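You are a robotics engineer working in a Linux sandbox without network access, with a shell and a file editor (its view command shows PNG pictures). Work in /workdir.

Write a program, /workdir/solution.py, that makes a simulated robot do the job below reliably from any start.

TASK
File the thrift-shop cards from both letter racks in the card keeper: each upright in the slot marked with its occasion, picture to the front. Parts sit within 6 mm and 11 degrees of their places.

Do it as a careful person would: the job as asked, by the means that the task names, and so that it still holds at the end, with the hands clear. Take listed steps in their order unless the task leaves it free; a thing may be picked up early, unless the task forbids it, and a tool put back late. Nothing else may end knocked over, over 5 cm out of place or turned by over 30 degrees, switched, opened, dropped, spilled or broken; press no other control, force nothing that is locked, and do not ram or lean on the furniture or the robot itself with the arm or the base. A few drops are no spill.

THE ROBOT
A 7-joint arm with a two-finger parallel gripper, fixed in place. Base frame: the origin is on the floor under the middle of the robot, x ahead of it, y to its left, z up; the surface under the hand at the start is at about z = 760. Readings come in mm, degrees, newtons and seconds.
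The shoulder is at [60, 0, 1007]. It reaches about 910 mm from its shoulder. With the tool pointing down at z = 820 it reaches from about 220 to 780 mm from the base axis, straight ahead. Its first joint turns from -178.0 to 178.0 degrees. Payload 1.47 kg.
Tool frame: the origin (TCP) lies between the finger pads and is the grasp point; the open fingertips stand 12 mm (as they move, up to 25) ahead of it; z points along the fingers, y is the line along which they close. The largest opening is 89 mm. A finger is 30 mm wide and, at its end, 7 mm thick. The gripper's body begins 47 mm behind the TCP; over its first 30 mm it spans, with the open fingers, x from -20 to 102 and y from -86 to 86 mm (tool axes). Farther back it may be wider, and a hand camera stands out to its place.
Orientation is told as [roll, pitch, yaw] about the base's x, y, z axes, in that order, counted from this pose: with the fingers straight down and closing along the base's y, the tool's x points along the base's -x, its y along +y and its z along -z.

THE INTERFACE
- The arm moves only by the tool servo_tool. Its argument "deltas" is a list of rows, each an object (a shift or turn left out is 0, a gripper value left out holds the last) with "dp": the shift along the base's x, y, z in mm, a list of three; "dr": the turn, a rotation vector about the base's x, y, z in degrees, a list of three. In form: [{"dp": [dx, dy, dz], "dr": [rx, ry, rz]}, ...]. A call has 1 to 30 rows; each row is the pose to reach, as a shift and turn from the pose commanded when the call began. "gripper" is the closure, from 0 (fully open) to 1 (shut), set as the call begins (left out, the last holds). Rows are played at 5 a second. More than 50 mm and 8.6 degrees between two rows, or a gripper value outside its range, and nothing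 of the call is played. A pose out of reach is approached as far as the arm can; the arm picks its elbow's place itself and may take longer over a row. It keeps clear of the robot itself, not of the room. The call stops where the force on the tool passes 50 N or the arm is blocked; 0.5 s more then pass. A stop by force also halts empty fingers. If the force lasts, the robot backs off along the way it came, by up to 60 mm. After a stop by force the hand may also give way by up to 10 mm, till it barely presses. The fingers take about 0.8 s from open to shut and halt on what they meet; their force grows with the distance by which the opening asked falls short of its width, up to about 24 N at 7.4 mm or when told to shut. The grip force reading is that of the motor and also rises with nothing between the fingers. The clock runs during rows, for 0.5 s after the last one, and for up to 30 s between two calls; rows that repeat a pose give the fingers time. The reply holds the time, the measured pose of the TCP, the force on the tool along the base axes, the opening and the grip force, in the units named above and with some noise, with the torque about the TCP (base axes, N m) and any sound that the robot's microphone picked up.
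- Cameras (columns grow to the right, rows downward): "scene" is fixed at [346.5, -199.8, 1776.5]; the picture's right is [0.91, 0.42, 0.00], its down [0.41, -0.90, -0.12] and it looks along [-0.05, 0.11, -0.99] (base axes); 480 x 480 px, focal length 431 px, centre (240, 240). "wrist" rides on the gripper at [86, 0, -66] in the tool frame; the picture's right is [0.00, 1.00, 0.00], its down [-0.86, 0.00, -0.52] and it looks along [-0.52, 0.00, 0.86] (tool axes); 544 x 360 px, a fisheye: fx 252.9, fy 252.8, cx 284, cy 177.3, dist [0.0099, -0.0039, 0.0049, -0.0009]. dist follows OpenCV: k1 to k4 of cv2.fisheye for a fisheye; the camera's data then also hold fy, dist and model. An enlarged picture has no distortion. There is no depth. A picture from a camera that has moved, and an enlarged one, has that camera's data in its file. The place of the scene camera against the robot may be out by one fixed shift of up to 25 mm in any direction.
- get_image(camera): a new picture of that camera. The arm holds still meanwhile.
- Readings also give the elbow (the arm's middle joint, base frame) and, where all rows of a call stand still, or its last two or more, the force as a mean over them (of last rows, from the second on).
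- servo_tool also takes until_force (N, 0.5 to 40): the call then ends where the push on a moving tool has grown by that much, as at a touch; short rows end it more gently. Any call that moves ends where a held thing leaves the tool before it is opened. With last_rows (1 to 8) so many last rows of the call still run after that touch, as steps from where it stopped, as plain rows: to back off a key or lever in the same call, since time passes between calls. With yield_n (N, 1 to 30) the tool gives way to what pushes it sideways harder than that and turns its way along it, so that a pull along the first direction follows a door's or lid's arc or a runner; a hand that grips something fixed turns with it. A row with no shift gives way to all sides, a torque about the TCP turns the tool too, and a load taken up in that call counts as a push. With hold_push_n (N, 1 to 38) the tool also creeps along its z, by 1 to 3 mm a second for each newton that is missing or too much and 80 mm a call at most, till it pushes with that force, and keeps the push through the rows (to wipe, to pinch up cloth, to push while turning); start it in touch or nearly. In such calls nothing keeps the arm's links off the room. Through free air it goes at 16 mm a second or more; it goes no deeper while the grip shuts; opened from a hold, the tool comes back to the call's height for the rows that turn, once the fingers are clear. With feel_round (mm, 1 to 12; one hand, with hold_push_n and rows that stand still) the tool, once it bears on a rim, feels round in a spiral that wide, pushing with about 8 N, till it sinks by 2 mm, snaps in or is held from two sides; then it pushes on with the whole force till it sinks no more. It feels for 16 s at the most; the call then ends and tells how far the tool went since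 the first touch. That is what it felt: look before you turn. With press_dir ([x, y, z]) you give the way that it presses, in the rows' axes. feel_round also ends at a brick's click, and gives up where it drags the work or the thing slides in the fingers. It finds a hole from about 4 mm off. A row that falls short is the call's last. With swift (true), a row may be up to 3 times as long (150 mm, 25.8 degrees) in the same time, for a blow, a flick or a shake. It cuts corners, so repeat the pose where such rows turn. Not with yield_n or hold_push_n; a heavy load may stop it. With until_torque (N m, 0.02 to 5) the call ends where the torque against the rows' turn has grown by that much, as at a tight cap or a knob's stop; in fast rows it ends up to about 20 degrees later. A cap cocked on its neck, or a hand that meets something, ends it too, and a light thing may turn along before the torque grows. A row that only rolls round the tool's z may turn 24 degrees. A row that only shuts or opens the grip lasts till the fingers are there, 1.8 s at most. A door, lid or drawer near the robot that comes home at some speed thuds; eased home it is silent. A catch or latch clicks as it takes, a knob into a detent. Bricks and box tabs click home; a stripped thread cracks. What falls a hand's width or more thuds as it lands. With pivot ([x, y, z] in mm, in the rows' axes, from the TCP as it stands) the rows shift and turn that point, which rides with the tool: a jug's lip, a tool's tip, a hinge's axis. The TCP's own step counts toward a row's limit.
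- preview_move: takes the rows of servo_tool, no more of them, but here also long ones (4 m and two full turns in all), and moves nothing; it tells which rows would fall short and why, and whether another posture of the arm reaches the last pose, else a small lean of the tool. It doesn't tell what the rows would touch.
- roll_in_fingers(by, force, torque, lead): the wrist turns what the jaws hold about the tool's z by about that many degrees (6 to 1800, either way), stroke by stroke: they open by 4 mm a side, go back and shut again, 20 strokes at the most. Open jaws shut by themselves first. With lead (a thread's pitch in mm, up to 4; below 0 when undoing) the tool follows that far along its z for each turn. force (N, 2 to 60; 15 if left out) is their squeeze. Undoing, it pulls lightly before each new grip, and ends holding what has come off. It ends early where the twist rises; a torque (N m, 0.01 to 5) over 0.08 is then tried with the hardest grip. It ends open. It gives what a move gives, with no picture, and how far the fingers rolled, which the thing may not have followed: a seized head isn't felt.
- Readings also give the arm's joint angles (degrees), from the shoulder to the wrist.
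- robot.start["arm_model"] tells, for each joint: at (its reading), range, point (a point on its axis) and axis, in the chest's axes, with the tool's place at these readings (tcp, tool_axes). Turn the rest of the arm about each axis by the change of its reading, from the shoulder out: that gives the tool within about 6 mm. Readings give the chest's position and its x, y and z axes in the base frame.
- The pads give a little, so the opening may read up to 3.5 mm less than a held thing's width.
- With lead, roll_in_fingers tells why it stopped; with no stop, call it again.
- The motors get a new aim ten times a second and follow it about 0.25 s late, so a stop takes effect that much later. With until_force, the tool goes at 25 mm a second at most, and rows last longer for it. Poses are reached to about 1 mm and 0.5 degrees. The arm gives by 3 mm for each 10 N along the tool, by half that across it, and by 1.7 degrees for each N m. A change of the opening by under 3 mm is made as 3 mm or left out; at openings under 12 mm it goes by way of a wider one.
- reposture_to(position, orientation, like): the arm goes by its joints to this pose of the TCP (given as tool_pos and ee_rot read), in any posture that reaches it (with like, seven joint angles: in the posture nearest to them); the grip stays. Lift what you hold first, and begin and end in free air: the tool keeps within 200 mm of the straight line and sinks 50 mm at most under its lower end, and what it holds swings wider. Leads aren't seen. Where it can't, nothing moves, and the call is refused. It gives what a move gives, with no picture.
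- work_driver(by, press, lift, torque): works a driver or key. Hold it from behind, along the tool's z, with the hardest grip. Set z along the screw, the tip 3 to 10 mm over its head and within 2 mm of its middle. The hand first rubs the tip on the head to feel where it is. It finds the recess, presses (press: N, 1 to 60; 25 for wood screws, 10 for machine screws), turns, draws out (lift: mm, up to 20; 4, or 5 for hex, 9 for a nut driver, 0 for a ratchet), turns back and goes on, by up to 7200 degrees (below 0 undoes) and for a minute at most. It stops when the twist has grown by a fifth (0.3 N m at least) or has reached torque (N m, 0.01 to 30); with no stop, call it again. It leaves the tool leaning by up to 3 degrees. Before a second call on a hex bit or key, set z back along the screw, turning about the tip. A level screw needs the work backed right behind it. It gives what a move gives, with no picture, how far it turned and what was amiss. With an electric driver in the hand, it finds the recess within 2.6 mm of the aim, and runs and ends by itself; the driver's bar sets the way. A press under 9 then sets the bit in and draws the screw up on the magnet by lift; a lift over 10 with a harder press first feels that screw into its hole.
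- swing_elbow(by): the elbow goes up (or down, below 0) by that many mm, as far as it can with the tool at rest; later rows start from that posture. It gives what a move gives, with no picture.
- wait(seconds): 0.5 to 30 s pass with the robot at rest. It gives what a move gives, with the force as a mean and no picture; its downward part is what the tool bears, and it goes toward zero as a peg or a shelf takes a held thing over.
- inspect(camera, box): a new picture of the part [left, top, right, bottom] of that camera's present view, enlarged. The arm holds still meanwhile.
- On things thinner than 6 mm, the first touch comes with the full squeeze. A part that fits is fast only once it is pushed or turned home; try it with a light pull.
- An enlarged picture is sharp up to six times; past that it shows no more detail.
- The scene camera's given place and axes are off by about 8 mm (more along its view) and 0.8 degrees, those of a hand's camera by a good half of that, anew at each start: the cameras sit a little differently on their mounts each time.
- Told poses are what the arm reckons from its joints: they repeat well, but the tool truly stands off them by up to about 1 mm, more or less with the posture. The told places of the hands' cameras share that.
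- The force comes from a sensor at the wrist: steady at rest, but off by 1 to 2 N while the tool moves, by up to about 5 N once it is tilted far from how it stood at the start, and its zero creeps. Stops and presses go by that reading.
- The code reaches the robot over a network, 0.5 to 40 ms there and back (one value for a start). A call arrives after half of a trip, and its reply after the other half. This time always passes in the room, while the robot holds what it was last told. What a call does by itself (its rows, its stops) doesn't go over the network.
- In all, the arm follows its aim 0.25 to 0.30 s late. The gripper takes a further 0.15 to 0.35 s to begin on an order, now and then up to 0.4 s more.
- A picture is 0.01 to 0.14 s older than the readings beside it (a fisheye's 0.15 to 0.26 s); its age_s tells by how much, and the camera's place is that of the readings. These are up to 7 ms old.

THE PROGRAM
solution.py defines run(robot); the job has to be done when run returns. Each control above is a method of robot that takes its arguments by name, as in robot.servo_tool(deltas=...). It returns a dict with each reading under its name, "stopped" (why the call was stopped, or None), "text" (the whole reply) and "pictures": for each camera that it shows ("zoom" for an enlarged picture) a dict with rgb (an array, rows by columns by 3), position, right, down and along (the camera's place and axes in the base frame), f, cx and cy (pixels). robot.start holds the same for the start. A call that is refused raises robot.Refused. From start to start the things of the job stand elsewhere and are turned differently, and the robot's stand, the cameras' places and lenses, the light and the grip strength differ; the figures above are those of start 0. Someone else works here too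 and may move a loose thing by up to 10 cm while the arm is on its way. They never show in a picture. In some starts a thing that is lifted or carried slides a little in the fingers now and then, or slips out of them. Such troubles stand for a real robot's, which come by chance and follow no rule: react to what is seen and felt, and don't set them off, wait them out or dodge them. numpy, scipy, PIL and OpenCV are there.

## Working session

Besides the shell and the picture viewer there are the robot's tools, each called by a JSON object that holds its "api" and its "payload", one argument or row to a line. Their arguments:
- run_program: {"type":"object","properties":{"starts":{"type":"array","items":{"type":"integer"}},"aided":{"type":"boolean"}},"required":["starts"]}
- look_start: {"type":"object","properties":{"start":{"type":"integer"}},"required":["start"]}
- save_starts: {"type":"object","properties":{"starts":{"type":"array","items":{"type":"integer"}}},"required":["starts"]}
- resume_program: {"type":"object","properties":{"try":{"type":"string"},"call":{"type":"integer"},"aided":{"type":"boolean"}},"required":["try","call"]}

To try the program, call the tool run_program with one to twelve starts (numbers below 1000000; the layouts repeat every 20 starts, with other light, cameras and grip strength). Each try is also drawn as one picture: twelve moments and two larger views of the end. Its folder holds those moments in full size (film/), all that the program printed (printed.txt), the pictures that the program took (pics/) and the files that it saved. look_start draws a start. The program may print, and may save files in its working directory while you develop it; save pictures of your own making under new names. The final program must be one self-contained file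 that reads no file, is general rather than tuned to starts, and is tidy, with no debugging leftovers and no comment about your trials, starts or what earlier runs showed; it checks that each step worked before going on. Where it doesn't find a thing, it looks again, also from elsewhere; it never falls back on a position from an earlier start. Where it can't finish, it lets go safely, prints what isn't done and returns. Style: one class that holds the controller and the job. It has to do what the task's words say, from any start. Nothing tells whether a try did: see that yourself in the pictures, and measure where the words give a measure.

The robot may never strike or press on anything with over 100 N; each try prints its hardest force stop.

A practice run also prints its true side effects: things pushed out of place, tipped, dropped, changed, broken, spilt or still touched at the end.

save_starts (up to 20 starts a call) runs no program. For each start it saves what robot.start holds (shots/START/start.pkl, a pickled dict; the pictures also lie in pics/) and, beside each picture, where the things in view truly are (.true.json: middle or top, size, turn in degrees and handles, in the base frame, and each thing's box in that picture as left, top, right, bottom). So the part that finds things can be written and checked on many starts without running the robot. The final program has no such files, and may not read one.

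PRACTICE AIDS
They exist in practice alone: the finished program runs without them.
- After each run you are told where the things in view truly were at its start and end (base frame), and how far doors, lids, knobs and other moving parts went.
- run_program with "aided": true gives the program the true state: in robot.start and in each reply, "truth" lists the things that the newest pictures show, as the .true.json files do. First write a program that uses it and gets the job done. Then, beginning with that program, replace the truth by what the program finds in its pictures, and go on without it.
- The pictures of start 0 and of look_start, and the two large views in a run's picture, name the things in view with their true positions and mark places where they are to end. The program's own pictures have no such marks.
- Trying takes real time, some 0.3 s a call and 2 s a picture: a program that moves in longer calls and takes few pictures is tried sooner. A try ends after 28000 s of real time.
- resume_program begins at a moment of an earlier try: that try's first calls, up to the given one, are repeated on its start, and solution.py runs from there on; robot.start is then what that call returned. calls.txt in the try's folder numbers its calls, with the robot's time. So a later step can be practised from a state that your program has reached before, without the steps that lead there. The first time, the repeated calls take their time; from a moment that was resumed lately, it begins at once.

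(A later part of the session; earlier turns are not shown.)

```bash
cd /workdir; sed -n 430,860p dev/main.py
```

```text
        rows, slots = linear_sum_assignment(-scores)
        self.slot_of = {names[row]: slot for row, slot in zip(rows, slots)}
        return scores[rows, slots].min() > 0.4

    def find_keeper(self):
        """Finds the keeper, calibrates the camera on it and reads its labels."""
        self.set_opening(FULL_OPENING)
        for guess in self.keeper_guesses():
            turn = -self.camera_side()
            sights = []
            for yaw, height, tilt, shift in ((90, 270, 0, -70), (90, 190, 0, 60), (180, 200, 0, 0),
                                             (270, 270, 0, -70), (270, 190, 0, 60), (270, 220, 20, 0)):
                sight = self.sight_keeper(guess, turn * yaw, height, tilt, shift)
                if len(sight[2]) >= 6:
                    sights.append(sight)
                    guess = sight[1]
                elif not sights:
                    break
            if len(sights) >= 4 and self.calibrate(guess, sights) and self.read_labels([s[0] for s in sights]):
                return True
        return False

    def check_keeper(self, side):
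        """Updates the keeper's pose from the arrows on one side; tells whether they were there."""
        which = np.nonzero(ARROWS[:, 1] * side > 0)[0]
        guess = self.keeper
        view = self.look(self.apply(guess, ARROWS[which]), margin=20)
        found, pixels = self.find_arrows(view, guess, which)
        if len(found) < 5:
            view = self.look(self.apply(guess, 1.6 * OUTLINE))
            _, guess = self.match_keeper(view, guess[:3, 3], self.heading(guess) + np.arange(-30, 31, 1.5), 300, 2)
            found, pixels = self.find_arrows(view, guess, which)
        if len(found) < 5:
            return False

        def shifted(values):
            return guess @ self.pose((values[0], values[1], 0), (0, 0, values[2]))

        fit = least_squares(lambda values: (self.project(view, self.apply(shifted(values), ARROWS[found]))
                                            - pixels).ravel(), np.zeros(3), loss="soft_l1")
        self.keeper = shifted(fit.x)
        return True

    def return_to_keeper(self):
        """Takes the empty hand back over the keeper and looks whether that has moved."""
        self.move(self.above(self.aim))
        for side in (self.camera_side(), -self.camera_side()):
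            home = self.overlook(self.keeper @ self.pose((0, side * 50, 0)), -90 * side, 270)
            self.untwist(home)
            self.travel(home, gripper=0.0)
            if self.check_keeper(side):
                return

    # -------------------------------------------------------------------- cards

    @staticmethod
    def soften(contrast):
        return contrast / (abs(contrast) + 0.15)

    def edge_profile(self, view, starts, ends, count, channel="white"):
        """How much like a card's white edge each line is along its length, from -1 to 1."""
        points = starts[:, None] + np.linspace(0, 1, count)[:, None] * (ends - starts)[:, None]
        pixels = self.project(view, points)
        along = pixels[:, -1] - pixels[:, 0]
        across = self.unit(along)[:, ::-1] * (1, -1)
        width = np.maximum(1.2 * view["f"] / np.linalg.norm(points - view["pose"][:3, 3], axis=-1), 2)
        middle, one, other = (self.sample(view[channel], pixels + sign * width[..., None] * across[:, None])
                              for sign in (0, 1, -1))
        return (self.soften(middle - one) + self.soften(middle - other)) / 2

    def edge_map(self, flats, angle, back):
        """How well all views agree on a card's top edge at this angle, about a place this far back."""
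        square = np.float32([[0, 0], [0, 100], [100, 0]])
        source = self.apply(self.pose(turn=(0, 0, angle)), np.c_[square - RACK_SEARCH + (back, 0), np.zeros(3)])
        warp = cv2.getAffineTransform(np.float32(source[:, 1::-1] + len(flats[0]) // 2), square[:, ::-1].copy())
        scores = []
        for flat in flats:
            image = cv2.warpAffine(flat, warp, (2 * RACK_SEARCH + 1,) * 2, borderMode=cv2.BORDER_REPLICATE)
            image = cv2.blur(image, (5, 1))
            ridge = self.soften(image - np.maximum(np.roll(image, 2, 0), np.roll(image, -2, 0)))
            ridge = cv2.dilate(np.maximum(ridge, 0), np.ones((2, 1)))
            scores.append(cv2.blur(ridge, (int(CARD_WIDTH), 1), borderType=cv2.BORDER_CONSTANT))
        return cv2.dilate((np.min(scores, 0) + np.mean(scores, 0)) / 2, np.ones((3, 1)))

    def match_rack(self, views, place):
        """The best fit of a rack's stair of top edges: for each step its score and its middle's pose."""
        axis = np.arange(-RACK_SEARCH - 100, RACK_SEARCH + 101, dtype=float)
        levels = [self.at_height(place, top) for top in RACK_TOPS]
        backs = RACK_PITCH * (np.arange(len(levels)) - (len(levels) - 1) / 2)
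        flats = [[self.flatten(view, level, axis, axis, "white") for view in views] for level in levels]
        grid = np.concatenate(np.meshgrid(axis[100:-100], axis[100:-100], 0, indexing="ij"), 2)
        best = (-1, [])
        for angle in np.arange(-44, 45, 2.0):
            turn = self.pose(turn=(0, 0, angle))
            maps = np.array([self.edge_map(flat, angle, back) for flat, back in zip(flats, backs)])
            offset = abs(self.apply(np.linalg.inv(self.keeper) @ place @ turn, grid))
            total = np.clip(maps - 0.2, 0, None).sum(0) * ((offset[..., 0] > 150) | (offset[..., 1] > 190))
            row, column = np.unravel_index(np.argmax(total), total.shape)
            if total[row, column] > best[0]:
                middle = turn @ self.pose(grid[row, column] - (0.5, 0, 0))
                best = (total[row, column], [(score, level @ middle @ self.pose((back, 0, 0)))
                                             for score, level, back in zip(maps[:, row, column], levels, backs)])
        self.note("rack", np.array([score for score, _ in best[1]]), best[1][0][1])
        return best[1]

    def survey(self, place, side):
        """Looks for a rack about a place: for each step, from the front, its score and its card's top edge."""
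        level = self.at_height(place, RACK_TOPS.mean())
        views = []
        for shift in (70, -10, -90):
            self.travel(self.overlook(level @ self.pose((shift, 0, 0)), -90 * side, 170), gripper=0.0)
            views.append(self.look(self.apply(level, [(-150, 0, 0), (150, 0, 0), (0, -130, 0), (0, 130, 0)])))
        steps = self.match_rack(views, level)
        if max(score for score, _ in steps) > 0.35:
            self.racks[side] = [top @ self.pose((-RACK_LEAN, 0, -CARD_HEIGHT)) for _, top in steps]
            self.racked[side] = [seat for seat, (score, _) in zip(self.racks[side], steps) if score > 0.2]
        return steps

    def fit_card(self, views, top, side, play, yaws=4, lean=0, leans=8):
        """Fits a card's top and near side edge, the last view being edge-on: its pose and each view's scores."""
        def lines(values):
            back, left = values.T[:2]
            yaw, tilt = np.radians(values.T[2:])
            middle = np.stack([back, left, 0 * back], 1)
            half = np.stack([-np.sin(yaw), np.cos(yaw), 0 * yaw], 1) * side * CARD_WIDTH / 2
            down = -np.stack([np.sin(tilt) * np.cos(yaw), np.sin(tilt) * np.sin(yaw), np.cos(tilt)], 1)
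            ends = (middle - 0.9 * half, middle + 0.9 * half, middle + half + 2 * down, middle + half + 85 * down)
            return [self.apply(top, end) for end in ends]

        def scores(values):
            a, b, c, d = lines(values)
            return np.array([[self.edge_profile(view, a, b, 40).mean(1), self.edge_profile(view, c, d, 40).mean(1)]
                             for view in views])

        best = np.array([0.0, 0, 0, lean])
        for edge, first_view, spans, steps in ((0, 0, (play, 0, yaws, 0), (0.4, 1, 0.5, 1)),
                                               (0, -1, (1.5, 0, 1, 0), (0.1, 1, 0.2, 1)),
                                               (1, 0, (0, 10 + play / 2, 0, leans), (1, 0.4, 1, 0.2))):
            axes = [np.arange(-span, span + step / 2, step) for span, step in zip(spans, steps)]
            values = best + np.stack(np.meshgrid(*axes), -1).reshape(-1, 4)
            best = values[np.argmax(scores(values)[first_view:, edge].sum(0))]
        card = (top @ self.pose((*best[:2], 0), (0, 0, best[2])) @ self.pose(turn=(0, best[3], 0))
                @ self.pose((0, 0, -CARD_HEIGHT)))
        self.note("fit", best, scores(best[None])[..., 0])
        return card, scores(best[None])[..., 0]

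    def top_of(self, card):
        return self.pose(self.apply(card, (0, 0, CARD_HEIGHT)), (0, 0, self.heading(card)))

    def read_title(self, view, card):
        """The occasion that a card's title names and how far left the title lies, or None."""
        def letters(image):
            return np.float32(image - cv2.blur(image, (61, 1)))

        frame = card @ self.pose((-0.5, 0, CARD_HEIGHT - TITLE_DROP), (0, 90, 0))
        rows, columns = (np.arange(-half, half, 0.25) + 0.125 for half in (TITLE_HEIGHT / 2 + 4, TITLE_WIDTH / 2 + 10))
        face = np.log(self.flatten(view, frame, rows, -columns) + 10).mean(2)
        face = letters(cv2.GaussianBlur(face, (0, 0), 3.5))
        matches = []
        for name, digits in TITLES.items():
            title = cv2.resize(self.decode(digits, TITLE_SIZE), (4 * TITLE_WIDTH, 4 * TITLE_HEIGHT),
                               interpolation=cv2.INTER_CUBIC)
            _, score, _, (column, _) = cv2.minMaxLoc(cv2.matchTemplate(face, letters(title), cv2.TM_CCOEFF_NORMED))
            matches.append((score, name, 10 - column / 4))
        (score, name, left), (rival, _, _) = sorted(matches, reverse=True)[:2]
        self.note("title", name, np.array([score, rival, left]))
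        return (name, left) if score > max(0.55, rival + 0.08) else None

    def find_pinch(self):
        """Where the held card's white top edge passes between the black fingers, or None."""
        tool = self.tool()
        line = np.linspace(*self.apply(tool, [(PAD_SIDE, 0, FINGER_TIP - 4), (PAD_SIDE, 0, -20)]), 154)
        view = self.look(line, margin=30)
        shifts = np.arange(-2.5, 2.6, 0.1)[:, None, None] * tool[:3, 1]
        white = cv2.blur(self.sample(view["white"], self.project(view, line + shifts)), (1, 7)).max(0)
        drop = np.convolve(white, np.repeat([-1, 1], 4) / 4, "valid")
        self.note("pinch", drop.max())
        return line[np.argmax(drop) + 4] if drop.max() > 0.3 else None

    def find_foot(self, card, side):
        """Where the held card's side edge ends against the keeper's wood, or None."""
        corner = self.apply(card, (0, side * CARD_WIDTH / 2, 0))
        sight = corner - (self.tool() @ self.mount @ self.mount_error)[:3, 3]
        along = sight * (sight @ card[:3, 2]) / (sight @ sight) - card[:3, 2]
        line = corner + np.linspace(-22, 22, 177)[:, None] * self.unit(along)
        view = self.look(line, margin=15)
        grid = line[:, None] + np.arange(-5, 5.1, 0.15)[:, None] * card[:3, 0]
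        cool = cv2.blur(self.sample(view["cool"], self.project(view, grid)), (3, 3))
        cool -= np.percentile(cool, 30, axis=1, keepdims=True)
        peaks = cool[:, 12:-12].max(1)
        level = (np.percentile(peaks[:40], 25) + np.median(peaks[-12:])) / 2
        run = np.cumsum(self.soften(peaks - min(level, 0.22)))
        end = np.argmax(run)
        self.note("foot", run.max(), end, level)
        if run.max() < 5 or not 16 < end < 165:
            return None
        weight = np.clip(cool[end - 12:end].mean(0) - peaks[end - 12:end].mean() / 2, 0, None)[12:-12]
        return weight @ grid[end, 12:-12] / weight.sum(), view

    def measure_hold(self, grip, side):
        """How far the held card has turned in the fingers and the tool's pose on it, or None."""
        tool = self.tool()
        pinch, foot = self.find_pinch(), self.find_foot(tool @ np.linalg.inv(grip), side)
        if pinch is None or foot is None:
            return None
        tip, view = foot

        def moved(values):
            slide, twist, skew = values
            return self.pose((0, 0, slide)) @ self.turned(grip, grip[:3, 3], (twist, skew, 0))

        def misfit(values):
            card = tool @ np.linalg.inv(moved(values))
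            corner = self.apply(card, (0, side * CARD_WIDTH / 2, 0))
            return [*(self.project(view, corner) - self.project(view, tip)),
                    self.apply(np.linalg.inv(card), pinch)[2] - CARD_HEIGHT]

        fit = least_squares(misfit, np.zeros(3))
        self.note("hold", fit.x)
        return abs(fit.x[1]), moved(fit.x)

    def note(self, *items):
        pass

    # ------------------------------------------------------------- fallen cards

    def ground(self, points):
        """The height of what lies under each point: table, keeper, racks or the things behind them."""
        blocks = [(self.keeper, OUTLINE[-1, :2]), (self.keeper @ self.pose((440, 0, 90)), (200, 900))]
        blocks += [(self.raised(seat, RACK_DEPTH), (16, 54)) for rack in self.racks.values() for seat in rack]
        heights = [np.where((abs(self.apply(np.linalg.inv(top), points)[..., :2]) < half).all(-1), top[2, 3], TABLE_Z)
                   for top, half in blocks]
        return np.max(heights, 0)

    def in_view(self, view, points, cards):
        """Which points lie in a view and neither on nor behind one of these cards."""
        pixels = self.project(view, points)
        seen = ((pixels > 0) & (pixels < view["rgb"].shape[1::-1])).all(-1)
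        half = CORNERS[2] - MIDDLE + (4, 1, 1)
        for card in cards:
            eye, local = (self.apply(np.linalg.inv(card), at) - MIDDLE for at in (view["pose"][:3, 3], points))
            share = np.clip(eye[0] / (eye[0] - local[..., 0]), 0, 1)
            seen &= (abs(eye + share[..., None] * (local - eye)) > half).any(-1)
        return seen

    def rate_lines(self, views, lines, cards):
        """How plainly the views show an edge along each row of points, hidden ones left aside."""
        total, clear = 0, lines[..., 2] > self.ground(lines) - 4
        for view in views:
            pixels = self.project(view, lines)
            x, y = np.moveaxis(self.unit(pixels[..., -1:, :] - pixels[..., :1, :]), -1, 0)
            xx, xy, yy = np.moveaxis(self.sample(view["slopes"], pixels), -1, 0)
            across = xx * y * y - 2 * xy * x * y + yy * x * x
            strength = self.soften(2 * np.sqrt(np.clip(across - 4 * (xx + yy - across), 0, None)))
            total += ((strength - 0.25) * clear * self.in_view(view, lines, cards)).mean(-1)
        return total / len(views)

    def rate_outlines(self, views, poses, cards):
        """How plainly the views show a card's outline at each of many poses."""
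        rims = self.spread(poses, RIM)
        return self.rate_lines(views, rims, cards).mean(1) - (rims[..., 2].min((1, 2)) < TABLE_Z - 4)

    def in_plane(self, card, poses, play):
        """Which poses lie in a card's plane and mostly overlap it."""
        corners = self.spread(np.linalg.inv(card) @ poses, CORNERS) - MIDDLE
        return (abs(corners[..., 0]).max(1) < play) & (np.linalg.norm(corners.mean(1), axis=1) < 50)

    def print_on(self, view, card):
        return self.sample(view["level"], self.project(view, self.apply(card, FACE)))

    def rate_face(self, image, seen, name):
        """How like an occasion's face the seen part of a print is."""
        def pattern(face):
            fine, coarse = (cv2.GaussianBlur(face * seen, (0, 0), size)
                            / (cv2.GaussianBlur(seen, (0, 0), size)[..., None] + 1e-6) for size in (1.2, 4))
            return (fine - coarse) * seen

        padded = np.pad(pattern(image), ((2, 2), (2, 2), (0, 0)))
        return cv2.matchTemplate(padded, pattern(self.faces[name]), cv2.TM_CCORR_NORMED).max() - 0.1

    def rate_back(self, image, seen):
        """How like a blank back with its mark the seen part of a print is."""
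        dark, light = (cv2.morphologyEx(image, kind, np.ones((5, 5))).max(2)
                       for kind in (cv2.MORPH_BLACKHAT, cv2.MORPH_TOPHAT))
        tints = np.percentile((image[..., 0] - image[..., 2])[seen], (2, 98))
        clutter = 2 * np.percentile((dark + light)[seen], 95) + max(tints[1] - tints[0] - 0.35, 0)
        return self.soften((dark * seen)[BACK_MARK].max() - clutter)

    def rate_print(self, views, card, name, cards):
        """How well the views show this occasion's face, or a back, on a card."""
        points = self.apply(card, FACE)
        clear, total, weights = points[..., 2] > self.ground(points) - 4, 0, 0.1
        for view in views:
            slant = self.unit(self.apply(np.linalg.inv(card), view["pose"][:3, 3]) - MIDDLE)[0]
            seen = cv2.erode(np.float32(clear & self.in_view(view, points, cards)), np.ones((5, 5)))
            weight = min(abs(slant), 0.4) * seen.mean() * (1 if slant < 0 else seen[BACK_MARK].mean() / 2)
            if weight > 0.01:
                image = self.print_on(view, card)
                total += weight * (self.rate_face(image, seen[..., None], name) if slant < 0
                                   else self.rate_back(image, seen > 0))
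                weights += weight
        return total / weights

    def orient(self, views, card, name, cards):
        """Of the four poses that share a card's outline, the one that suits its print and its past: score and pose."""
        poses = np.array([card] + [card @ self.turned(np.eye(4), MIDDLE, turn) for turn in 180 * np.eye(3)])
        scores = np.array([self.rate_print(views, pose, name, cards) for pose in poses])
        if name in self.parked:
            alike = (poses[:, :3, :3] * self.parked[name][:3, :3]).sum((1, 2)) > 2
            scores += 0.35 * (alike & self.in_plane(self.parked[name], poses, 16))
        return scores.max(), poses[np.argmax(scores)]

    def segment_rays(self, view):
        """The sight lines to both ends of a view's longest straight segments."""
        greys = [np.uint8(np.clip(60 * view["level"][..., channel] - 120, 0, 255)) for channel in (0, 2)]
        ends = np.concatenate([cv2.createLineSegmentDetector().detect(grey)[0] for grey in greys]).reshape(-1, 2, 2)
        ends = ends[np.argsort(-np.linalg.norm(ends[:, 1] - ends[:, 0], axis=1))[:200]] + 0.5
        return self.unit(np.insert(ends - (view["cx"], view["cy"]), 2, view["f"], axis=2)) @ view["pose"][:3, :3].T

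    def find_lines(self, views, cards):
        """Straight edges in space that two views locate and the rest confirm, as pairs of ends."""
        sights = [(view["pose"][:3, 3], self.segment_rays(view)) for view in views]
        found = []
        for index, (eye, rays) in enumerate(sights):
            eyes = np.concatenate([np.tile(at, (len(seen), 1)) for at, seen in sights[:index] + sights[index + 1:]])
            mates = np.concatenate([seen for _, seen in sights[:index] + sights[index + 1:]])
            normals = np.cross(mates[:, 0], mates[:, 1])
            depths = (normals * (eyes - eye)).sum(1)[:, None] / (np.einsum("aek,bk->abe", rays, normals) + 1e-12)
            ends = eye + depths[..., None] * rays[:, None]
            miss = np.linalg.norm(self.unit(ends.mean(2) - eyes) - mates.mean(1), axis=-1)
            length = np.linalg.norm(ends[:, :, 1] - ends[:, :, 0], axis=-1)
            likely = ((miss < 0.7 * np.linalg.norm(mates[:, 1] - mates[:, 0], axis=1)) & (12 < length) & (length < 135)
                      & (abs(ends[..., 2] - TABLE_Z - 95) < 100).all(-1))
            ends, segments = ends[likely], np.nonzero(likely)[0]
            scores = self.rate_lines(views, np.linspace(ends[:, 0], ends[:, 1], 10, axis=1)[:, 1:-1], cards)
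            order = np.argsort(-scores)
            best = order[np.unique(segments[order], return_index=True)[1]]
            found.append(ends[best[scores[best] > 0.06]])
        return np.concatenate(found)

    def corner_poses(self, lines):
        """The poses of cards that have one of these lines for a side and another for an end."""
        middles, ways = lines.mean(1), self.unit(lines[:, 1] - lines[:, 0])
        side, end = np.nonzero(abs(ways @ ways.T) < 0.07)
        gap = middles[end] - middles[side]
        up, left = (ways[line] * np.sign((gap * ways[line]).sum(1, keepdims=True)) for line in (side, end))
        back = self.unit(np.cross(up, left))
        poses = np.tile(np.eye(4), (len(gap), 1, 1))
        poses[:, :3, :3] = np.stack([back, np.cross(-up, back), -up], 2)
        local = np.einsum("ni,nij->nj", gap, poses[:, :3, :3])
        poses[:, :3, 3] = middles[side] - up * local[:, 2:] + poses[:, :3, 1] * CARD_WIDTH / 2
        return poses[(abs(local) < (2.5, CARD_WIDTH - 5, CARD_HEIGHT - 5)).all(1)]

    def fit_fallen(self, views, card, name, cards):
        """Fits a pose to a card's outline and print: its score and it."""
        for size in (2.5, 2, 1.5, 1, 0.7, 0.5, 0.3):
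            steps = self.random.normal(0, size, (120, 6)) * (self.random.random((120, 6)) < 0.6)
            poses = np.array([card] + [card @ self.pose(MIDDLE + step[:3], step[3:]) @ self.pose(-MIDDLE)
                                       for step in steps])
            outlines = self.rate_outlines(views, poses, cards)
            card = poses[np.argmax(outlines)]
        match, card = self.orient(views, card, name, cards)
        self.note("fallen", self.apply(card, MIDDLE), outlines.max(), match)
        return outlines.max() + match, card

    def look_around(self, point, height, points, shifts):
        """Pictures of some points from places about one."""
        back, left, _ = self.apply(np.linalg.inv(self.keeper), point)
        level = self.at_height(self.keeper @ self.pose((back, left, 0)), 70)
        yaw = -90 * self.camera_side()
        views = []
        for shift in shifts:
            self.travel(self.overlook(level @ self.pose((*shift, 0)), yaw, height), gripper=0.0)
            views.append(self.look(points, margin=8))
        return views

    def leaning(self, seat, leans):
        """A seat tipped back by each of these angles about the middle of its slot's depth."""
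        return np.array([self.turned(seat, self.apply(seat, (0, 0, RACK_DEPTH / 2)), seat[:3, 1] * lean)
                         for lean in leans])

    def resting(self, turn, spare=0):
        """A card in a slot's axes, so turned in its plane that it rests on a corner and on the slot's end."""
        card = self.pose(turn=(turn, 0, 0))
        corners = self.apply(card, CORNERS)
        low = np.argmin(corners[:, 2])
        way = np.sign(corners[:, 1].mean() - corners[low, 1])
        _, across, up = max(corners[[low - 1, low - 3]] - corners[low], key=lambda edge: way * edge[1])
        return self.pose((0, way * (SLOT_LENGTH / 2 - spare) - KEEPER_DEPTH * across / up, 0) - corners[low]) @ card

    def standing_cards(self, views):
        """The filed and the racked cards, each at the lean that the views show or else at its usual one."""
        cards, leans = [], np.arange(KNOCKED_ANGLE, 7.1, 0.5)
        for seats, usual in (([self.slot(name) for name in self.filed], 1), (sum(self.racked.values(), []), 6)):
            for seat in seats:
                poses = self.leaning(seat, leans)
                cards.append(poses[np.argmax(self.rate_outlines(views, poses, []) - abs(leans - usual) / 200)])
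        return cards

    def fallen_guesses(self, views, name, cards):
        """The likeliest poses of a card other than the standing ones, each with its score."""
        rests = np.array([self.resting(sign * turn) for sign in (1, -1) for turn in np.arange(17, 76, 1.5)])
        poses = np.concatenate([self.corner_poses(self.find_lines(views, cards))]
                               + [seat @ rests for index in self.free_slots()
                                  for seat in self.leaning(self.keeper @ self.pose(SLOTS[index]), range(-6, 7, 2))])
        for card in cards:
            poses = poses[~self.in_plane(card, poses, 4)]
        poses = poses[np.argsort(-self.rate_outlines(views, poses, []))[:5000]]
        outlines = self.rate_outlines(views, poses, cards)
        taken, guesses = [], []
        for index in np.argsort(-outlines):
            middle = self.apply(poses[index], MIDDLE)
            if len(guesses) < 50 and all(np.linalg.norm(middle - other) > 6 for other in taken):
                taken.append(middle)
                guesses.append((outlines[index] + self.orient(views, poses[index], name, cards)[0], index))
        return [self.fit_fallen(views, poses[index], name, cards) for _, index in sorted(guesses, reverse=True)[:5]]

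    def settle(self, card):
        """A card that seems to lie all but flat on the ground, laid flat on it; any other stays."""
        middle = self.apply(card, MIDDLE)
        level = self.ground(middle) + 0.5
        if abs(self.apply(card, CORNERS)[:, 2] - level).max() > 5:
            return card
        turn = np.degrees(np.cross(card[:3, 0], (0, 0, np.sign(card[2, 0]))))
        return self.raised(self.turned(card, middle, turn), level - middle[2])

    def find_fallen(self, name, point):
        """Looks for a card about a point: its pose and those of the standing cards, or None."""
        area = self.apply(self.pose((*point[:2], TABLE_Z + 70), (0, 0, self.heading(self.keeper))),
                          [(back, left, 0) for back in (-150, 150) for left in (-150, 150)])
        views = self.look_around(point, 260, area, WIDE_VIEWS)
```

```bash
cd /workdir; sed -n 860,1290p dev/main.py
```

```text
        views = self.look_around(point, 260, area, WIDE_VIEWS)
        cards = self.standing_cards(views)
        for _, card in sorted(self.fallen_guesses(views, name, cards), key=lambda guess: -guess[0])[:3]:
            close = self.look_around(self.apply(card, MIDDLE), 160, self.apply(card, CORNERS), CLOSE_VIEWS)
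            score, card = self.fit_fallen(close, card, name, cards)
            if score > 0.65:
                return self.settle(card), cards
        return None

    # ----------------------------------------------------------------- planning

    def slot(self, name):
        return self.keeper @ self.pose(SLOTS[self.slot_of[name]])

    def free_slots(self):
        return sorted(set(range(len(SLOTS))) - {self.slot_of[name] for name in self.filed})

    def seat_of(self, card):
        """Where a card that leans in a slot would stand upright in its middle; any other stays."""
        corners = self.apply(card, CORNERS)
        if abs(card[2, 0]) > 0.2 or (self.ground(corners) - corners[:, 2]).max() < RACK_DEPTH / 2:
            return card
        normal = self.unit(card[:3, 0] * (1, 1, 0))
        pivot = corners[np.argmin(corners[:, 2])] + self.uphill(card) * RACK_DEPTH / 2
        return self.turned(card, pivot, np.degrees(np.cross(card[:3, 0], normal)))

    def uphill(self, card):
        return self.unit((0, 0, 1) - card[2, 0] * card[:3, 0])

    def astride(self, card, seat, grip):
        """The grip's pose on the seat, shifted to where the card leans."""
        return self.pose(self.apply(card - seat, grip[:3, 3])) @ seat @ grip

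    def choose_grip(self, seat, name, side):
        """The plainest grip with which the arm reaches both the card's seat and its slot, or None."""
        for offset, slant in GRIPS:
            grip = self.grip_pose(side, offset, slant)
            poses = (seat @ self.pose((RACK_LEAN, 0, DRAW)) @ grip, self.raised(self.slot(name), 45) @ grip)
            if max(map(self.stretch, poses)) <= REACH + 6:
                self.note("grip", offset, slant)
                return grip
        return None

    def obstacles(self, about, cards):
        """Points on these cards and on the ground about a pose."""
        axis = np.arange(-220, 221, 6.0)
        grid = about[:3, 3] + np.stack(np.meshgrid(axis, axis, 0), -1).reshape(-1, 3)
        grid[:, 2] = self.ground(grid)
        blocks = grid[grid[:, 2] > TABLE_Z]
        return np.concatenate([grid, blocks - (0, 0, 10), blocks - (0, 0, 20), *(self.apply(c, SHEET) for c in cards)])

    def clearance(self, tool, opening, points, parts=FINGERS + BODY):
        """How far the hand keeps from these points."""
        local = self.apply(np.linalg.inv(tool), points)
        x, y, z = local[local[:, 2] < FINGER_TIP + 10].T
        return min(np.max([low - x, x - high, abs(y) - width - growth * opening, z - front], 0).min(initial=10)
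                   for low, high, width, growth, front in parts)

    def edge_grips(self):
        """Grips all round a card: the frame in the middle of the pinch, its depth and its area."""
        for angle in range(-180, 180, 15):
            frame = self.pose(MIDDLE, (angle, 0, 0))
            _, across, out = self.apply(np.linalg.inv(frame), SHEET).T
            for offset, depth in itertools.product(range(-70, 71, 10), (8, 11, 16, 24, 33)):
                strip = out[abs(across - offset) < 15]
                area = 16 * np.count_nonzero(strip > strip.max(initial=-99) - depth + 2)
                if area > 170:
                    yield angle, frame @ self.pose((0, offset, strip.max() - depth / 2)), depth, area

    def grasps(self, card, cards, play):
        """The best clear grasp of a fallen card from each way. A lying card is scooped by a steeper tool."""
        seat, lying = self.seat_of(card), abs(card[2, 0]) > 0.7
        points, sheet = self.obstacles(card, cards), self.apply(card, SHEET)
        best = {}
        for (angle, frame, depth, area), side, scoop in itertools.product(
                self.edge_grips(), (1, -1), (0, 15, 30, 45) if lying else (0,)):
            hand = self.pose((0, 0, FINGER_TIP - depth / 2 + GRIP_DEPTH - CARD_HEIGHT)) @ self.grip_pose(side)
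            astride = self.astride(card, seat, frame @ self.pose(turn=(0, np.sign(card[2, 0]) * scoop, 0)) @ hand)
            if astride[2, 2] > -0.5 or self.stretch(astride) > REACH + 6:
                continue
            opening = play + depth * np.sin(np.radians(scoop))
            pinch = self.raised(astride, min(depth / 2, 12)) if scoop else seat @ frame @ hand
            ahead = astride @ self.pose((0, 0, -DRAW))
            room = min(self.clearance(astride, opening, points), self.clearance(astride, opening, sheet, BODY))
            if room > 1.5:
                room = min(room, self.clearance(pinch, opening, points),
                           *(self.clearance(self.raised(ahead, rise), opening, sheet) for rise in (0, 25, 50)))
            merit = (min(room, 5) + min(area, 600) / 150 - 3 * astride[2, 2] - scoop / 15
                     - 3 * (scoop > 0 and depth < 20) - self.random.random() / 2)
            if room > 1.5 and merit > best.get((angle, side, scoop), {"merit": -99})["merit"]:
                best[angle, side, scoop] = dict(merit=merit, grip=frame @ hand, scoop=scoop, opening=opening,
                                                astride=astride, pinch=pinch, angle=angle, depth=depth, room=room,
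                                                pull=2 * MIDDLE if lying else DRAW * self.uphill(seat))
        return list(best.values())

    def stances(self, name, turn):
        """Where a card can stand, turned so far in its plane: a slot and its pose there."""
        if turn == 0:
            yield self.slot(name), np.eye(4)
            return
        for index, facing, sign in itertools.product(self.free_slots(), (0, 180), (1, -1)):
            card = self.turned(np.eye(4), MIDDLE, (180, 0, 0)) if turn == 180 else self.resting(sign * turn, 2)
            card = self.pose(turn=(0, 0, facing)) @ card
            if self.apply(card, MIDDLE)[1] * SLOTS[index, 1] > -1 or (index + 6) % 12 in self.free_slots():
                yield self.keeper @ self.pose(SLOTS[index]), card

    def choose_stance(self, name, grip, turns, points):
        """The first of these turns at which the hand can stand a card in a slot: it, the place and the hold."""
        for turn in turns:
            options = [(self.clearance(place @ card @ grip, RELEASE_OPENING + 4, points) - self.random.random(),
                        place, card @ grip) for place, card in self.stances(name, turn)
                       if (card @ grip)[2, 2] < -0.6 and self.stretch(place @ card @ grip) < REACH]
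            for room, place, hold in sorted(options, key=lambda option: -option[0])[:4]:
                if room > 1.5 and self.reaches(place @ hold):
                    return turn, place, hold
        return None

    def plan(self, name, card, cards, least_merit=SURE_MERIT, play=10):
        """The best way to take a fallen card and stand it in a slot: the grasp and the stance, or None."""
        points, best = self.obstacles(self.keeper, cards), (-99, None)
        grasps = [grasp for grasp in self.grasps(card, cards, play) if grasp["merit"] > least_merit]
        for grasp in sorted(grasps, key=lambda grasp: abs(grasp["angle"]) / 15 - grasp["merit"]):
            turns = [turn for turn in STANCES[bool(grasp["scoop"]):] if grasp["merit"] - turn / 15 > best[0]]
            ahead = grasp["astride"] @ self.pose((0, 0, -DRAW))
            if turns and self.reaches(ahead, grasp["astride"], self.pose(grasp["pull"]) @ grasp["pinch"]):
                stance = self.choose_stance(name, grasp["grip"], turns, points)
                if stance:
                    best = (grasp["merit"] - stance[0] / 15, (grasp, stance))
        return best[1]

    # ---------------------------------------------------------------------- job

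    def look_at_card(self, top, side, back, left, up):
        """A picture of a standing card, with the TCP this far from the middle of its top edge."""
        tool = top @ self.pose((back, side * left, up + GRIP_DEPTH - CARD_HEIGHT)) @ self.grip_pose(side)
        self.travel(self.within_reach(tool, top[:3, 3]), gripper=1 - PICK_OPENING / FULL_OPENING)
        return self.look(self.apply(top, CORNERS * (1, 1, 0.83) - (5, 0, 0.83 * CARD_HEIGHT)), margin=25)

    def examine(self, top, side, play):
        """Looks at a standing card from the front and from above: its pose and its occasion, or None."""
        views = [self.look_at_card(top, side, -70, -25, 95), self.look_at_card(top, side, 0, 0, 60)]
        card, scores = self.fit_card(views, top, side, play)
        title = scores[-1, 0] > 0.2 and self.read_title(views[0], card)
        if not title:
            return None
        name, left = title
        card = card @ self.pose((0, left, 0))
        self.faces.setdefault(name, self.print_on(views[0], card))
        return card, name

    def let_go(self):
        self.set_opening(max(RELEASE_OPENING, self.reading["opening"]))
        self.move(self.aim @ self.pose((0, 0, -DRAW)), 8)

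    def pick(self, astride, pinch, opening, pull, force):
        """Goes astride a card, pinches it and draws it out; tells whether it is in the hand."""
        self.set_opening(opening)
        if (self.move(astride @ self.pose((0, 0, -DRAW)), 10, until_force=4) and self.move(astride, 5, until_force=3)
                and self.move(pinch, 4)):
            unloaded = self.reading["ft_force"][2]
            self.set_opening(0)
            drawn = self.reading["opening"] > 0.25 and self.move(self.pose(pull) @ pinch, 5, until_force=force)
            if drawn and self.holding() and unloaded - self.reading["ft_force"][2] < 2:
                return True
            if self.holding():
                self.move(pinch, 3, until_force=6)
        self.let_go()
        return False

    def carry(self, card, hold, **options):
        """Takes the held card's foot to a pose; tells whether it got there, still held."""
        return self.holding() and self.move(self.within_reach(card @ hold, card[:3, 3]), **options) and self.holding()

    def carry_over(self, place, hold):
        """Takes the held card up, clear of all others, and over a place."""
        return (self.carry(self.at_height(self.aim @ np.linalg.inv(hold), CARRY_HEIGHT), hold)
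                and self.carry(self.at_height(place, CARRY_HEIGHT), hold))

    def stand(self, place, hold):
        """Feels the held card down into a slot and leaves it against the back wall; tells whether it went in."""
        if (self.carry_over(place, hold) and self.carry(self.raised(place, 80), hold, step=5, until_force=3)
                and self.carry(self.raised(place, KEEPER_DEPTH + 10), hold, step=5, until_force=3)
                and self.move(self.raised(place, 6) @ hold, 2, until_force=2.5)):
            self.move(self.raised(place, -8) @ hold, 1, until_force=2)
        if not self.holding():
            return False
        gap = (np.linalg.inv(place) @ self.tool() @ np.linalg.inv(hold))[2, 3]
        self.note("depth", gap)
        if gap > 13:
            self.move(self.raised(self.aim, 15))
            return False
        rest = place @ self.pose((2, 0, gap), (0, 0.6, 0)) @ hold
        self.play([self.raised(self.aim, 1.5)] * 2 + [self.raised(rest, 1.5)] * 2 + [self.raised(rest, 0.3)] * 2)
        self.let_go()
        return True

    def lay_down(self):
        """Lowers a card that is still held till it touches, and lets go."""
        if self.holding():
            self.move(self.at_height(self.aim, 0), 5, until_force=2.5)
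        self.let_go()

    def transfer(self, name, grip, place, hold):
        """Lifts the held card high, turns it and stands it at a place; tells whether it went in."""
        nudges = ((0, 0, 0), (0, 3, 0), (0, -3, 0), (2, 0, 0), (-2, 0, 0), (0, 6, 0), (0, -6, 0))
        if (all(self.holding() and self.move(pose) for pose in (self.above(self.aim), self.above(place @ hold)))
                and any(self.stand(place @ self.pose(nudge), hold) for nudge in nudges)):
            self.parked[name] = place @ hold @ np.linalg.inv(grip)
            return True
        return False

    def put_aside(self, name, grip, cards):
        """Stands a card that is still held on a corner in a free slot, or else lays it down."""
        stance = self.holding() and self.choose_stance(name, grip, STANCES[1:], self.obstacles(self.keeper, cards))
        if not (stance and self.transfer(name, grip, *stance[1:])):
            self.lay_down()

    def insert(self, name, grip, side):
        """Measures how the card is held, over strips of bare wood, and stands it in its slot; tells whether it did."""
        hold, strips = grip, itertools.cycle((2, 32, -28))
        for nudge in (0, 0, 2, -2, 4, -4):
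            twist = np.inf
            for back in itertools.islice(strips, 3):
                if not self.carry_over(self.keeper @ self.pose((back, side * 35, 0)), grip):
                    return False
                self.check_keeper(side)
                self.note("keeper", self.keeper)
                seen = self.measure_hold(grip, side)
                if seen and seen[0] < twist:
                    twist, hold = seen
                if twist < 3:
                    break
            if self.stand(self.slot(name) @ self.pose((0, nudge, 0)), hold):
                return True
        return False

    def push_top(self, top, side, start, end, depth, opening):
        """Sinks the fingertips this deep under the level of a top edge and moves them along its back axis."""
        tool = top @ self.pose((0, 0, GRIP_DEPTH + FINGER_TIP - CARD_HEIGHT - depth)) @ self.grip_pose(side)
        start, end = (self.within_reach(self.pose(top[:3, 0] * back) @ tool, self.apply(top, (back, 0, -depth)))
                      for back in (start, end))
        self.set_opening(opening)
        if self.move(self.raised(start, 20)) and self.move(start, 4, until_force=2):
            self.move(end, 2, until_force=3)
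        self.move(self.raised(self.aim, 25), 8)
        self.disturbed = True

    def tip_back(self, seat, side):
        """Looks whether a racked card has been knocked forward, and if so tips it back."""
        top = self.top_of(seat) @ self.pose((KNOCKED_LEAN, 0, -1))
        views = [self.look_at_card(top, side, -70, -25, 95), self.look_at_card(top, side, -15, 0, 60)]
        card, scores = self.fit_card(views, top, side, 20, yaws=12, lean=KNOCKED_ANGLE, leans=3)
        if scores[-1].min() > 0.3:
            self.push_top(self.top_of(card), side, -12, RACK_LEAN - KNOCKED_LEAN - 8, 3, 0)

    def check_filed(self, name):
        """Tells whether this occasion's card stands in its slot, and straightens it if it leans."""
        side, slot = self.camera_side(), self.slot(name)
        self.filed.discard(name)
        for attempt in range(3):
            card, title = self.examine(self.top_of(slot), side, 14) or (None, None)
            if title != name:
                self.filed.discard(name)
                return False
            self.filed.add(name)
            lean = self.apply(np.linalg.inv(slot) @ card, 2 * MIDDLE)[0]
            self.note("lean", lean)
            if abs(lean) < 7.5 or attempt == 2:
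                return True
            self.push_top(self.top_of(slot), side, lean, -np.sign(lean) * (NUDGE_OPENING / 2 + 3), 6, NUDGE_OPENING)

    def retrieve(self, name, points):
        """Finds a card that went astray near one of these points and files it; tells whether it is filed."""
        for _ in range(12):
            self.return_to_keeper()
            found = next(filter(None, (self.find_fallen(name, point) for point in points)), None)
            if not found:
                return False
            card, cards = found
            points = [self.apply(card, MIDDLE), self.keeper[:3, 3]]
            if np.linalg.norm(self.apply(card - self.slot(name), CORNERS), axis=1).max() < 16:
                return self.check_filed(name)
            plan = self.plan(name, card, cards)
            if not plan and self.shove(name, card, cards):
                continue
            plan = plan or self.plan(name, card, cards, least_merit=-3, play=6)
            if not plan:
                return False
            grasp, (turn, place, hold) = plan
            self.note("plan", {k: grasp[k] for k in ("merit", "angle", "depth", "room", "scoop")}, turn, place)
            self.travel(self.above(grasp["astride"] @ self.pose((0, 0, -DRAW))))
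            if self.pick(grasp["astride"], grasp["pinch"], grasp["opening"], grasp["pull"], 8):
                self.parked.pop(name, None)
                if not self.transfer(name, grasp["grip"], place, hold):
                    self.put_aside(name, grasp["grip"], cards)
                points.insert(0, self.aim[:3, 3])
                if turn == 0:
                    self.return_to_keeper()
                    if self.check_filed(name):
                        return True
        return False

    def recover(self, name, points):
        """Files a card that went astray and sets right the racked cards that it may have knocked."""
        self.disturbed = True
        self.retrieve(name, points)
        self.return_to_keeper()
        for side, seats in self.racked.items():
            for seat in reversed(seats):
                self.tip_back(seat, side)

    def shoves(self, card, points):
        """Clear pushes on a lying card's edges: the tool's first pose, the shift and whether the tip has ground."""
        for length, angle, side in itertools.product((20, 35, 55, 80, 110), 90 * self.random.permutation(4), (1, -1)):
            frame = card @ self.pose(MIDDLE, (angle, 0, 0))
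            edge = self.apply(frame, (0, 0, -(CARD_WIDTH if angle % 180 else CARD_HEIGHT) / 2))
            lane = self.pose(edge, (0, 0, np.degrees(np.arctan2(frame[1, 2], frame[0, 2]))))
            shift = lane[:3, 0] * length
            track = self.ground(self.apply(lane, [[(ahead, left, 0) for left in (-13, 0, 13)]
                                                  for ahead in range(-9, length, 5)])).max(1)
            tip = max(track.max(), edge[2] - 6)
            tool = lane @ self.pose((-12, 0, tip - edge[2] + FINGER_TIP))
            tool[:3, :3] = lane[:3, :3] @ self.grip_pose(side)[:3, :3]
            middle = self.apply(frame, (0, 0, length + 12))
            swept = [abs(self.apply(np.linalg.inv(frame), points - (0, 0, 6) - shift * share)) for share in (0.5, 1)]
            size = abs(self.apply(self.pose(turn=(angle, 0, 0)), CORNERS[2] - MIDDLE)) + (3, 0, 0)
            grounded = track[0] == tip and abs(card[2, 0]) > 0.999
            if (abs(card[2, 0]) > 0.9 and tip < edge[2] + (2 if grounded else -3) and middle[2] - self.ground(middle) < 10
                    and not any((near < size).all(1).any() for near in swept)
                    and all(self.clearance(self.pose(shift * share + (0, 0, 4)) @ tool, 0, points) > 2
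                            for share in (0, 0.5, 1))):
                yield tool, shift, grounded

    def shove(self, name, card, cards):
        """Pushes a lying card till it juts out to be scooped; tells whether there was a way."""
        for tool, shift, grounded in self.shoves(card, self.obstacles(card, cards)):
            if self.reaches(tool, self.pose(shift) @ tool) and self.plan(name, self.pose(shift) @ card, cards):
                self.note("shove", shift, grounded)
                self.travel(self.above(tool), gripper=1.0)
                if self.move(self.raised(tool, 8), 10, until_force=4):
                    self.move(self.raised(tool, -5 if grounded else 1.5), 1, until_force=1.5)
                    self.play(self.path(self.pose(shift + 5.5 * self.unit(shift)) @ self.aim, 3),
                              **({"hold_push_n": 2} if grounded else {"until_force": 3}))
                self.aim = self.tool()
                self.move(self.raised(self.pose(-3 * self.unit(shift)) @ self.aim, 3))
                self.move(self.above(self.aim))
                return True
        return False

    def file_card(self, card, name, side):
        """Takes a card from its rack to its slot; tells whether all went as planned."""
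        seat = self.seat_of(card)
        grip = self.choose_grip(seat, name, side)
        if grip is None:
            return False
        self.racked[side] = [other for other in self.racked.get(side, [])
                             if np.linalg.norm(other[:3, 3] - seat[:3, 3]) > RACK_PITCH / 2]
        if not self.pick(self.astride(card, seat, grip), seat @ grip, PICK_OPENING, (0, 0, DRAW), 3):
            seen = self.examine(self.top_of(seat) @ self.pose((RACK_LEAN / 2, 0, 0)), side, 20)
            if not seen or seen[1] != name:
                self.recover(name, [seat[:3, 3]])
            return False
        if not self.insert(name, grip, side):
            self.put_aside(name, grip, [self.slot(other) for other in self.filed])
        points = [self.aim[:3, 3], self.keeper[:3, 3], seat[:3, 3]]
        if self.check_filed(name):
            return True
        self.recover(name, points)
        return False

    def missing(self):
        return [name for name in TITLES if name not in self.filed]

    def empty_rack(self, place, side):
        """Files the cards that stand about a place, and looks afresh after each setback."""
        setbacks = [0] * len(RACK_TOPS)
        while self.missing():
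            for step, (score, top) in enumerate(self.survey(place, side)):
                if score < 0.1 or setbacks[step] >= 3 or not self.missing():
                    continue
                seen = self.examine(top, side, 6)
                if (seen or score > 0.35) and not (seen and self.file_card(*seen, side)):
                    setbacks[step] += 1
                    break
            else:
                return

    def file_all(self):
        if not self.find_keeper():
            print("The card keeper was not found.")
            return
        for back, left in RACK_PLACES:
            places = [(self.keeper @ self.pose((back, side * left, 0)), side) for side in (1, -1)]
            places = [(place, 1 if self.bearing(place) < self.heading(self.keeper) else -1) for place, _ in places]
            places.sort(key=lambda place: np.linalg.norm(place[0][:3, 3] - self.shoulder))
            if self.missing():
                self.survey(*places[1])
            for place in places:
                self.empty_rack(*place)
        for _ in range(4):
            self.disturbed = False
            for name in sorted(self.filed, key=self.slot_of.get):
                if not self.check_filed(name):
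                    self.recover(name, [self.slot(name)[:3, 3]])
            if not self.disturbed:
                break
        self.return_to_keeper()

    def run(self):
        try:
            self.file_all()
        except self.robot.Refused as refusal:
            print("Stopped, as the robot refused a call:", refusal)
            self.aim = self.tool()
            with contextlib.suppress(self.robot.Refused):
                self.lay_down()
                self.move(self.raised(self.aim, DRAW))
        print("Not filed: " + ", ".join(self.missing()) if self.missing() else "All cards are filed.")


def run(robot):
    CardFiler(robot).run()
```

```bash
cd /workdir; cat dev/wrap.py; cat dev/knock.py; cat dev/sum.py; cat dev/watch.py; cat dev/edit.py; ls runs | tail -20; wc dev/tables.py
```

```text
# ---- development logging ----
import builtins, pickle, traceback
np.set_printoptions(precision=2, suppress=True, linewidth=250)
def log(*a):
    with open('log.txt','a') as f: builtins.print(*a,file=f)
class Dev(CardFiler):
    def __init__(s,r):
        CardFiler.__init__(s,r); s.pics=[]; s.T={}; s.up(r.start); s.cur=None
    def up(s,r):
        for t in r.get('truth',[]): s.T[t['name']]=t
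    def note(s,*a):
        log('   ',*[ (np.r_[x[:3,3],s.heading(x)] if getattr(x,'shape',0)==(4,4) else (x.ravel() if hasattr(x,'ravel') else x)) for x in a])
    def look(s,points,margin=12):
        import sys
        tag=sys._getframe(1).f_code.co_name
        real=s.robot; got=[]
        class P:
            def inspect(_,**k): got.append(real.inspect(**k)); return got[-1]
        s.robot=P()
        try: v=CardFiler.look(s,points,margin)
        finally: s.robot=real
        r=got[0]; s.up(r)
        s.pics.append((f'{tag} {s.cur}',dict(pictures=dict(r['pictures']),truth=r.get('truth'),err=s.mount_error,tool=s.tool(),keeper=s.keeper,points=np.array(points),args={k:x for k,x in sys._getframe(1).f_locals.items() if k in('top','side','hold','card','level','guess','name')})))
        return v
    def play(s,poses,**o):
        ok=CardFiler.play(s,poses,**o); r=s.reading
        e=np.linalg.inv(poses[-1])@s.tool()
        with open('moves.txt','a') as f: builtins.print(r['time'],len(poses),o,r['tool_pos'],r['ee_rot'],'err',e[:3,3],Rotation.from_matrix(e[:3,:3]).as_rotvec(degrees=True),r['ft_force'],r['opening'],r['joint angles'],round(s.stretch(poses[-1])),r['stopped'],file=f)
        if not ok and not('as much as was asked' in str(r['stopped']) and o.get('until_force')==2): log('  STOP',r['time'],r['tool_pos'],o,str(r['stopped'])[:90])
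        return ok
    def calibrate(s,g,si):
        ok=CardFiler.calibrate(s,g,si)
        log('calib',ok,[len(x[2]) for x in si],s.mount_error[:3,3],Rotation.from_matrix(s.mount_error[:3,:3]).as_rotvec(degrees=True),s.T.get('card keeper',{}).get('centre')); 
        if ok: s.note('keeper',s.keeper)
        return ok
    def examine(s,top,side,play):
        s.cur=None; r=CardFiler.examine(s,top,side,play); s.cur=r and r[1]
        s.pics[-1][1]['found']=r
        if s.T and r:
            card=r[0]; c=s.apply(card,(0,0,63.5)); t=min((t for k,t in s.T.items() if k.startswith('small')),key=lambda t:np.linalg.norm(c-t['centre']))
            tn=t['name'][6:-5]; log('card',r[1],'' if tn==r[1] else 'WRONG '+tn,'err',(c-t['centre'])@card[:3,:3],round(s.heading(card)-t['yaw']-90,1))
        else: log('card',s.cur)
        return r

    def measure_hold(s,hold,side):
        h=CardFiler.measure_hold(s,hold,side)
        t=s.T.get(f'small {s.cur} card')
        if t and h is not None:
            c=s.tool()@np.linalg.inv(h[1]); log('    holderr',(s.apply(c,(0,0,63.5))-t['centre'])@c[:3,:3],t['tilt'],round(float(np.degrees(np.arccos(min(1,c[2,2])))),1))
        return h
    def find_fallen(s,name,point):
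        s.cur=name; n=len(s.pics); log('find_fallen',name,s.reading['time'],np.array(point))
        st=dict(racks=dict(s.racks),racked=dict(s.racked),faces=dict(s.faces),filed=set(s.filed),slot_of=s.slot_of,name=name,point=point)
        r=CardFiler.find_fallen(s,name,point); st['result']=r; st['T']=dict(s.T); s.pics[n][1]['state']=st
        t=s.T.get(f'small {name} card')
        if t: log('  FALLEN',name,'true',s.apply(np.linalg.inv(s.keeper),t['centre']),t['tilt'],'err',r and (s.apply(r[0],MIDDLE)-t['centre'])@r[0][:3,:3],r and round(float(np.degrees(np.arccos(min(1,r[0][2,2])))),1))
        else: log('  FALLEN',name,r and s.apply(np.linalg.inv(s.keeper)@r[0],MIDDLE))
        return r
    def retrieve(s,name,points):
        ok=CardFiler.retrieve(s,name,points); log('RETRIEVE',name,ok,s.reading['time']); return ok
    def pick(s,*a):
        ok=CardFiler.pick(s,*a)
        if not ok: log('  PICK failed',s.reading['time'])
        return ok
    def push_top(s,*a):
        log('  STRAIGHTEN' if a[-1] else '  TIPBACK',s.reading['time']); return CardFiler.push_top(s,*a)
    def check_filed(s,name):
        ok=CardFiler.check_filed(s,name); t=s.T.get(f'small {name} card')
        if t:
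            K=s.T['card keeper']; k=s.pose(K['centre'],(0,0,K['yaw']+90))
            log('  FILED',name,ok,s.apply(np.linalg.inv(k),t['centre'])[:2]-SLOTS[s.slot_of[name],:2],t['tilt'],t['foot_top_z'],'bias',getattr(s,'b',None))
        else: log('  FILED',name,ok)
        return ok
def run(robot):
    d=Dev(robot)
    try: d.run()
    except Exception: log(traceback.format_exc()); raise
    finally: pickle.dump(d.pics,open('log.pkl','wb')); log('done',len(d.filed),d.reading['time'])

# ---- development: knocked racks and leaning filed cards ----
import random
class Dropped(BaseException): pass
class Knock(Dev):
    def file_card(s,card,name,side):
        ok=Dev.file_card(s,card,name,side)
        if len(s.filed)==s.when and not getattr(s,'did',0):
            s.did=1
            for sd,seats in s.racked.items():
                for k,seat in enumerate(seats):
                    if s.rnd.random()<0.6:
                        top=s.top_of(seat); s.look_at_card(top,sd,0,0,60)
                        CardFiler.push_top(s,top,sd,12,-19-4-s.rnd.choice([0,0,6]),6,8)
            log('KNOCKED')
            s.return_to_keeper()
            for sd, seats in s.racked.items():
                for seat in reversed(seats):
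                    s.tip_back(seat, sd)
            return False
        return ok
    def stand(s,place,hold):
        if s.rnd.random()<0.35 and s.carry_over(place,hold) and s.carry(s.raised(place,80),hold,step=10) and s.carry(s.raised(place,40),hold,step=5,until_force=3) and s.move(s.raised(place,18)@hold,2,until_force=2.5):
            log('LOOSE'); s.move(s.pose(place[:3,0]*s.rnd.choice([-2,2]))@s.aim); s.let_go(); return True
        return Dev.stand(s,place,hold)
def run(robot):
    d=Knock(robot); d.rnd=random.Random(int(np.asarray(robot.start['pictures']['scene']['rgb']).sum()))
    d.when=d.rnd.randint(1,3)
    try: d.run()
    except Exception: log(traceback.format_exc()); raise
    finally: pickle.dump(d.pics,open('log.pkl','wb')); log('done',len(d.filed),d.reading['time'])
import re,sys,numpy as np
for run in sys.argv[1:]:
    T=open(run+'/log.txt').read()
    F=np.array([[float(m[1]),float(m[2])] for m in re.finditer(r'FILED .* True \[\s*(\S+)\s+(\S+)\s*\]',T)]).reshape(-1,2)
    H=[round(float(m[1])) for m in re.finditer(r'hold \[\s*(\S+)',T) if float(m[1])>1.5]
    lost=[m[1] for m in re.finditer(r'STOP (\S+ \[.*?\]).*left the tool',T)]
    print(run[5:],T.strip().split('\n')[-1],'off',np.abs(F).max(0) if len(F) else '','slides',H,'lost',lost,'retries',len(re.findall(r'depth \[(1[2-9]|[2-9]\d)',T)),'surveys',T.count('rack ['),'none',T.count('card None'),'blocked',T.count('blocked'),'WRONG'*T.count('WRONG'),'grips',set(re.findall(r'grip (\d+ \d+)',T))-{'0 0'} or '','Traceback'*T.count('Traceback'))
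import pickle,sys,numpy as np
run=sys.argv[1]; L=pickle.load(open(run+'/log.pkl','rb')); last={}
for i,(tag,r) in enumerate(L):
    for t in r['truth'] or []:
        if 'small' in t['name'] or 'rack' in t['name'] or 'keeper' in t['name']:
            v=np.r_[t['centre'],t.get('tilt',0),t.get('yaw',0)]
            d=abs(v-last.setdefault(t['name'],v)).max()
            if 1.5<d and ('small' not in t['name'] or d<40): print(i,tag,'|',t['name'],last[t['name']],'->',v)
            if d>1.5: last[t['name']]=v
import re
class Ed:
    def __init__(e,p='/workdir/dev/main.py'): e.p=p; e.s=open(p).read()
    def sub(e,a,b):
        assert e.s.count(a)==1,(e.s.count(a),a); e.s=e.s.replace(a,b)
    def method(e,name,new):
        m=re.search(r'    def '+name+r'\(.*?(?=\n    def |\n    @static|\n    # ---|\n\ndef run)',e.s,re.S); assert m,name
        e.s=e.s[:m.start()]+(new.strip('\n')+'\n' if new else '')+e.s[m.end()+(0 if new else 1):]
    def save(e): open(e.p,'w').write(e.s)
018_start52
018_start53
018_start54
019_start41
019_start47
019_start50
019_start52
019_start54
020_start47
021_start24
021_start29
021_start3
021_start35
021_start43
021_start54
021_start6
021_start8
022_start55
022_start62
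022_start69
  42  104 3707 dev/tables.py
```

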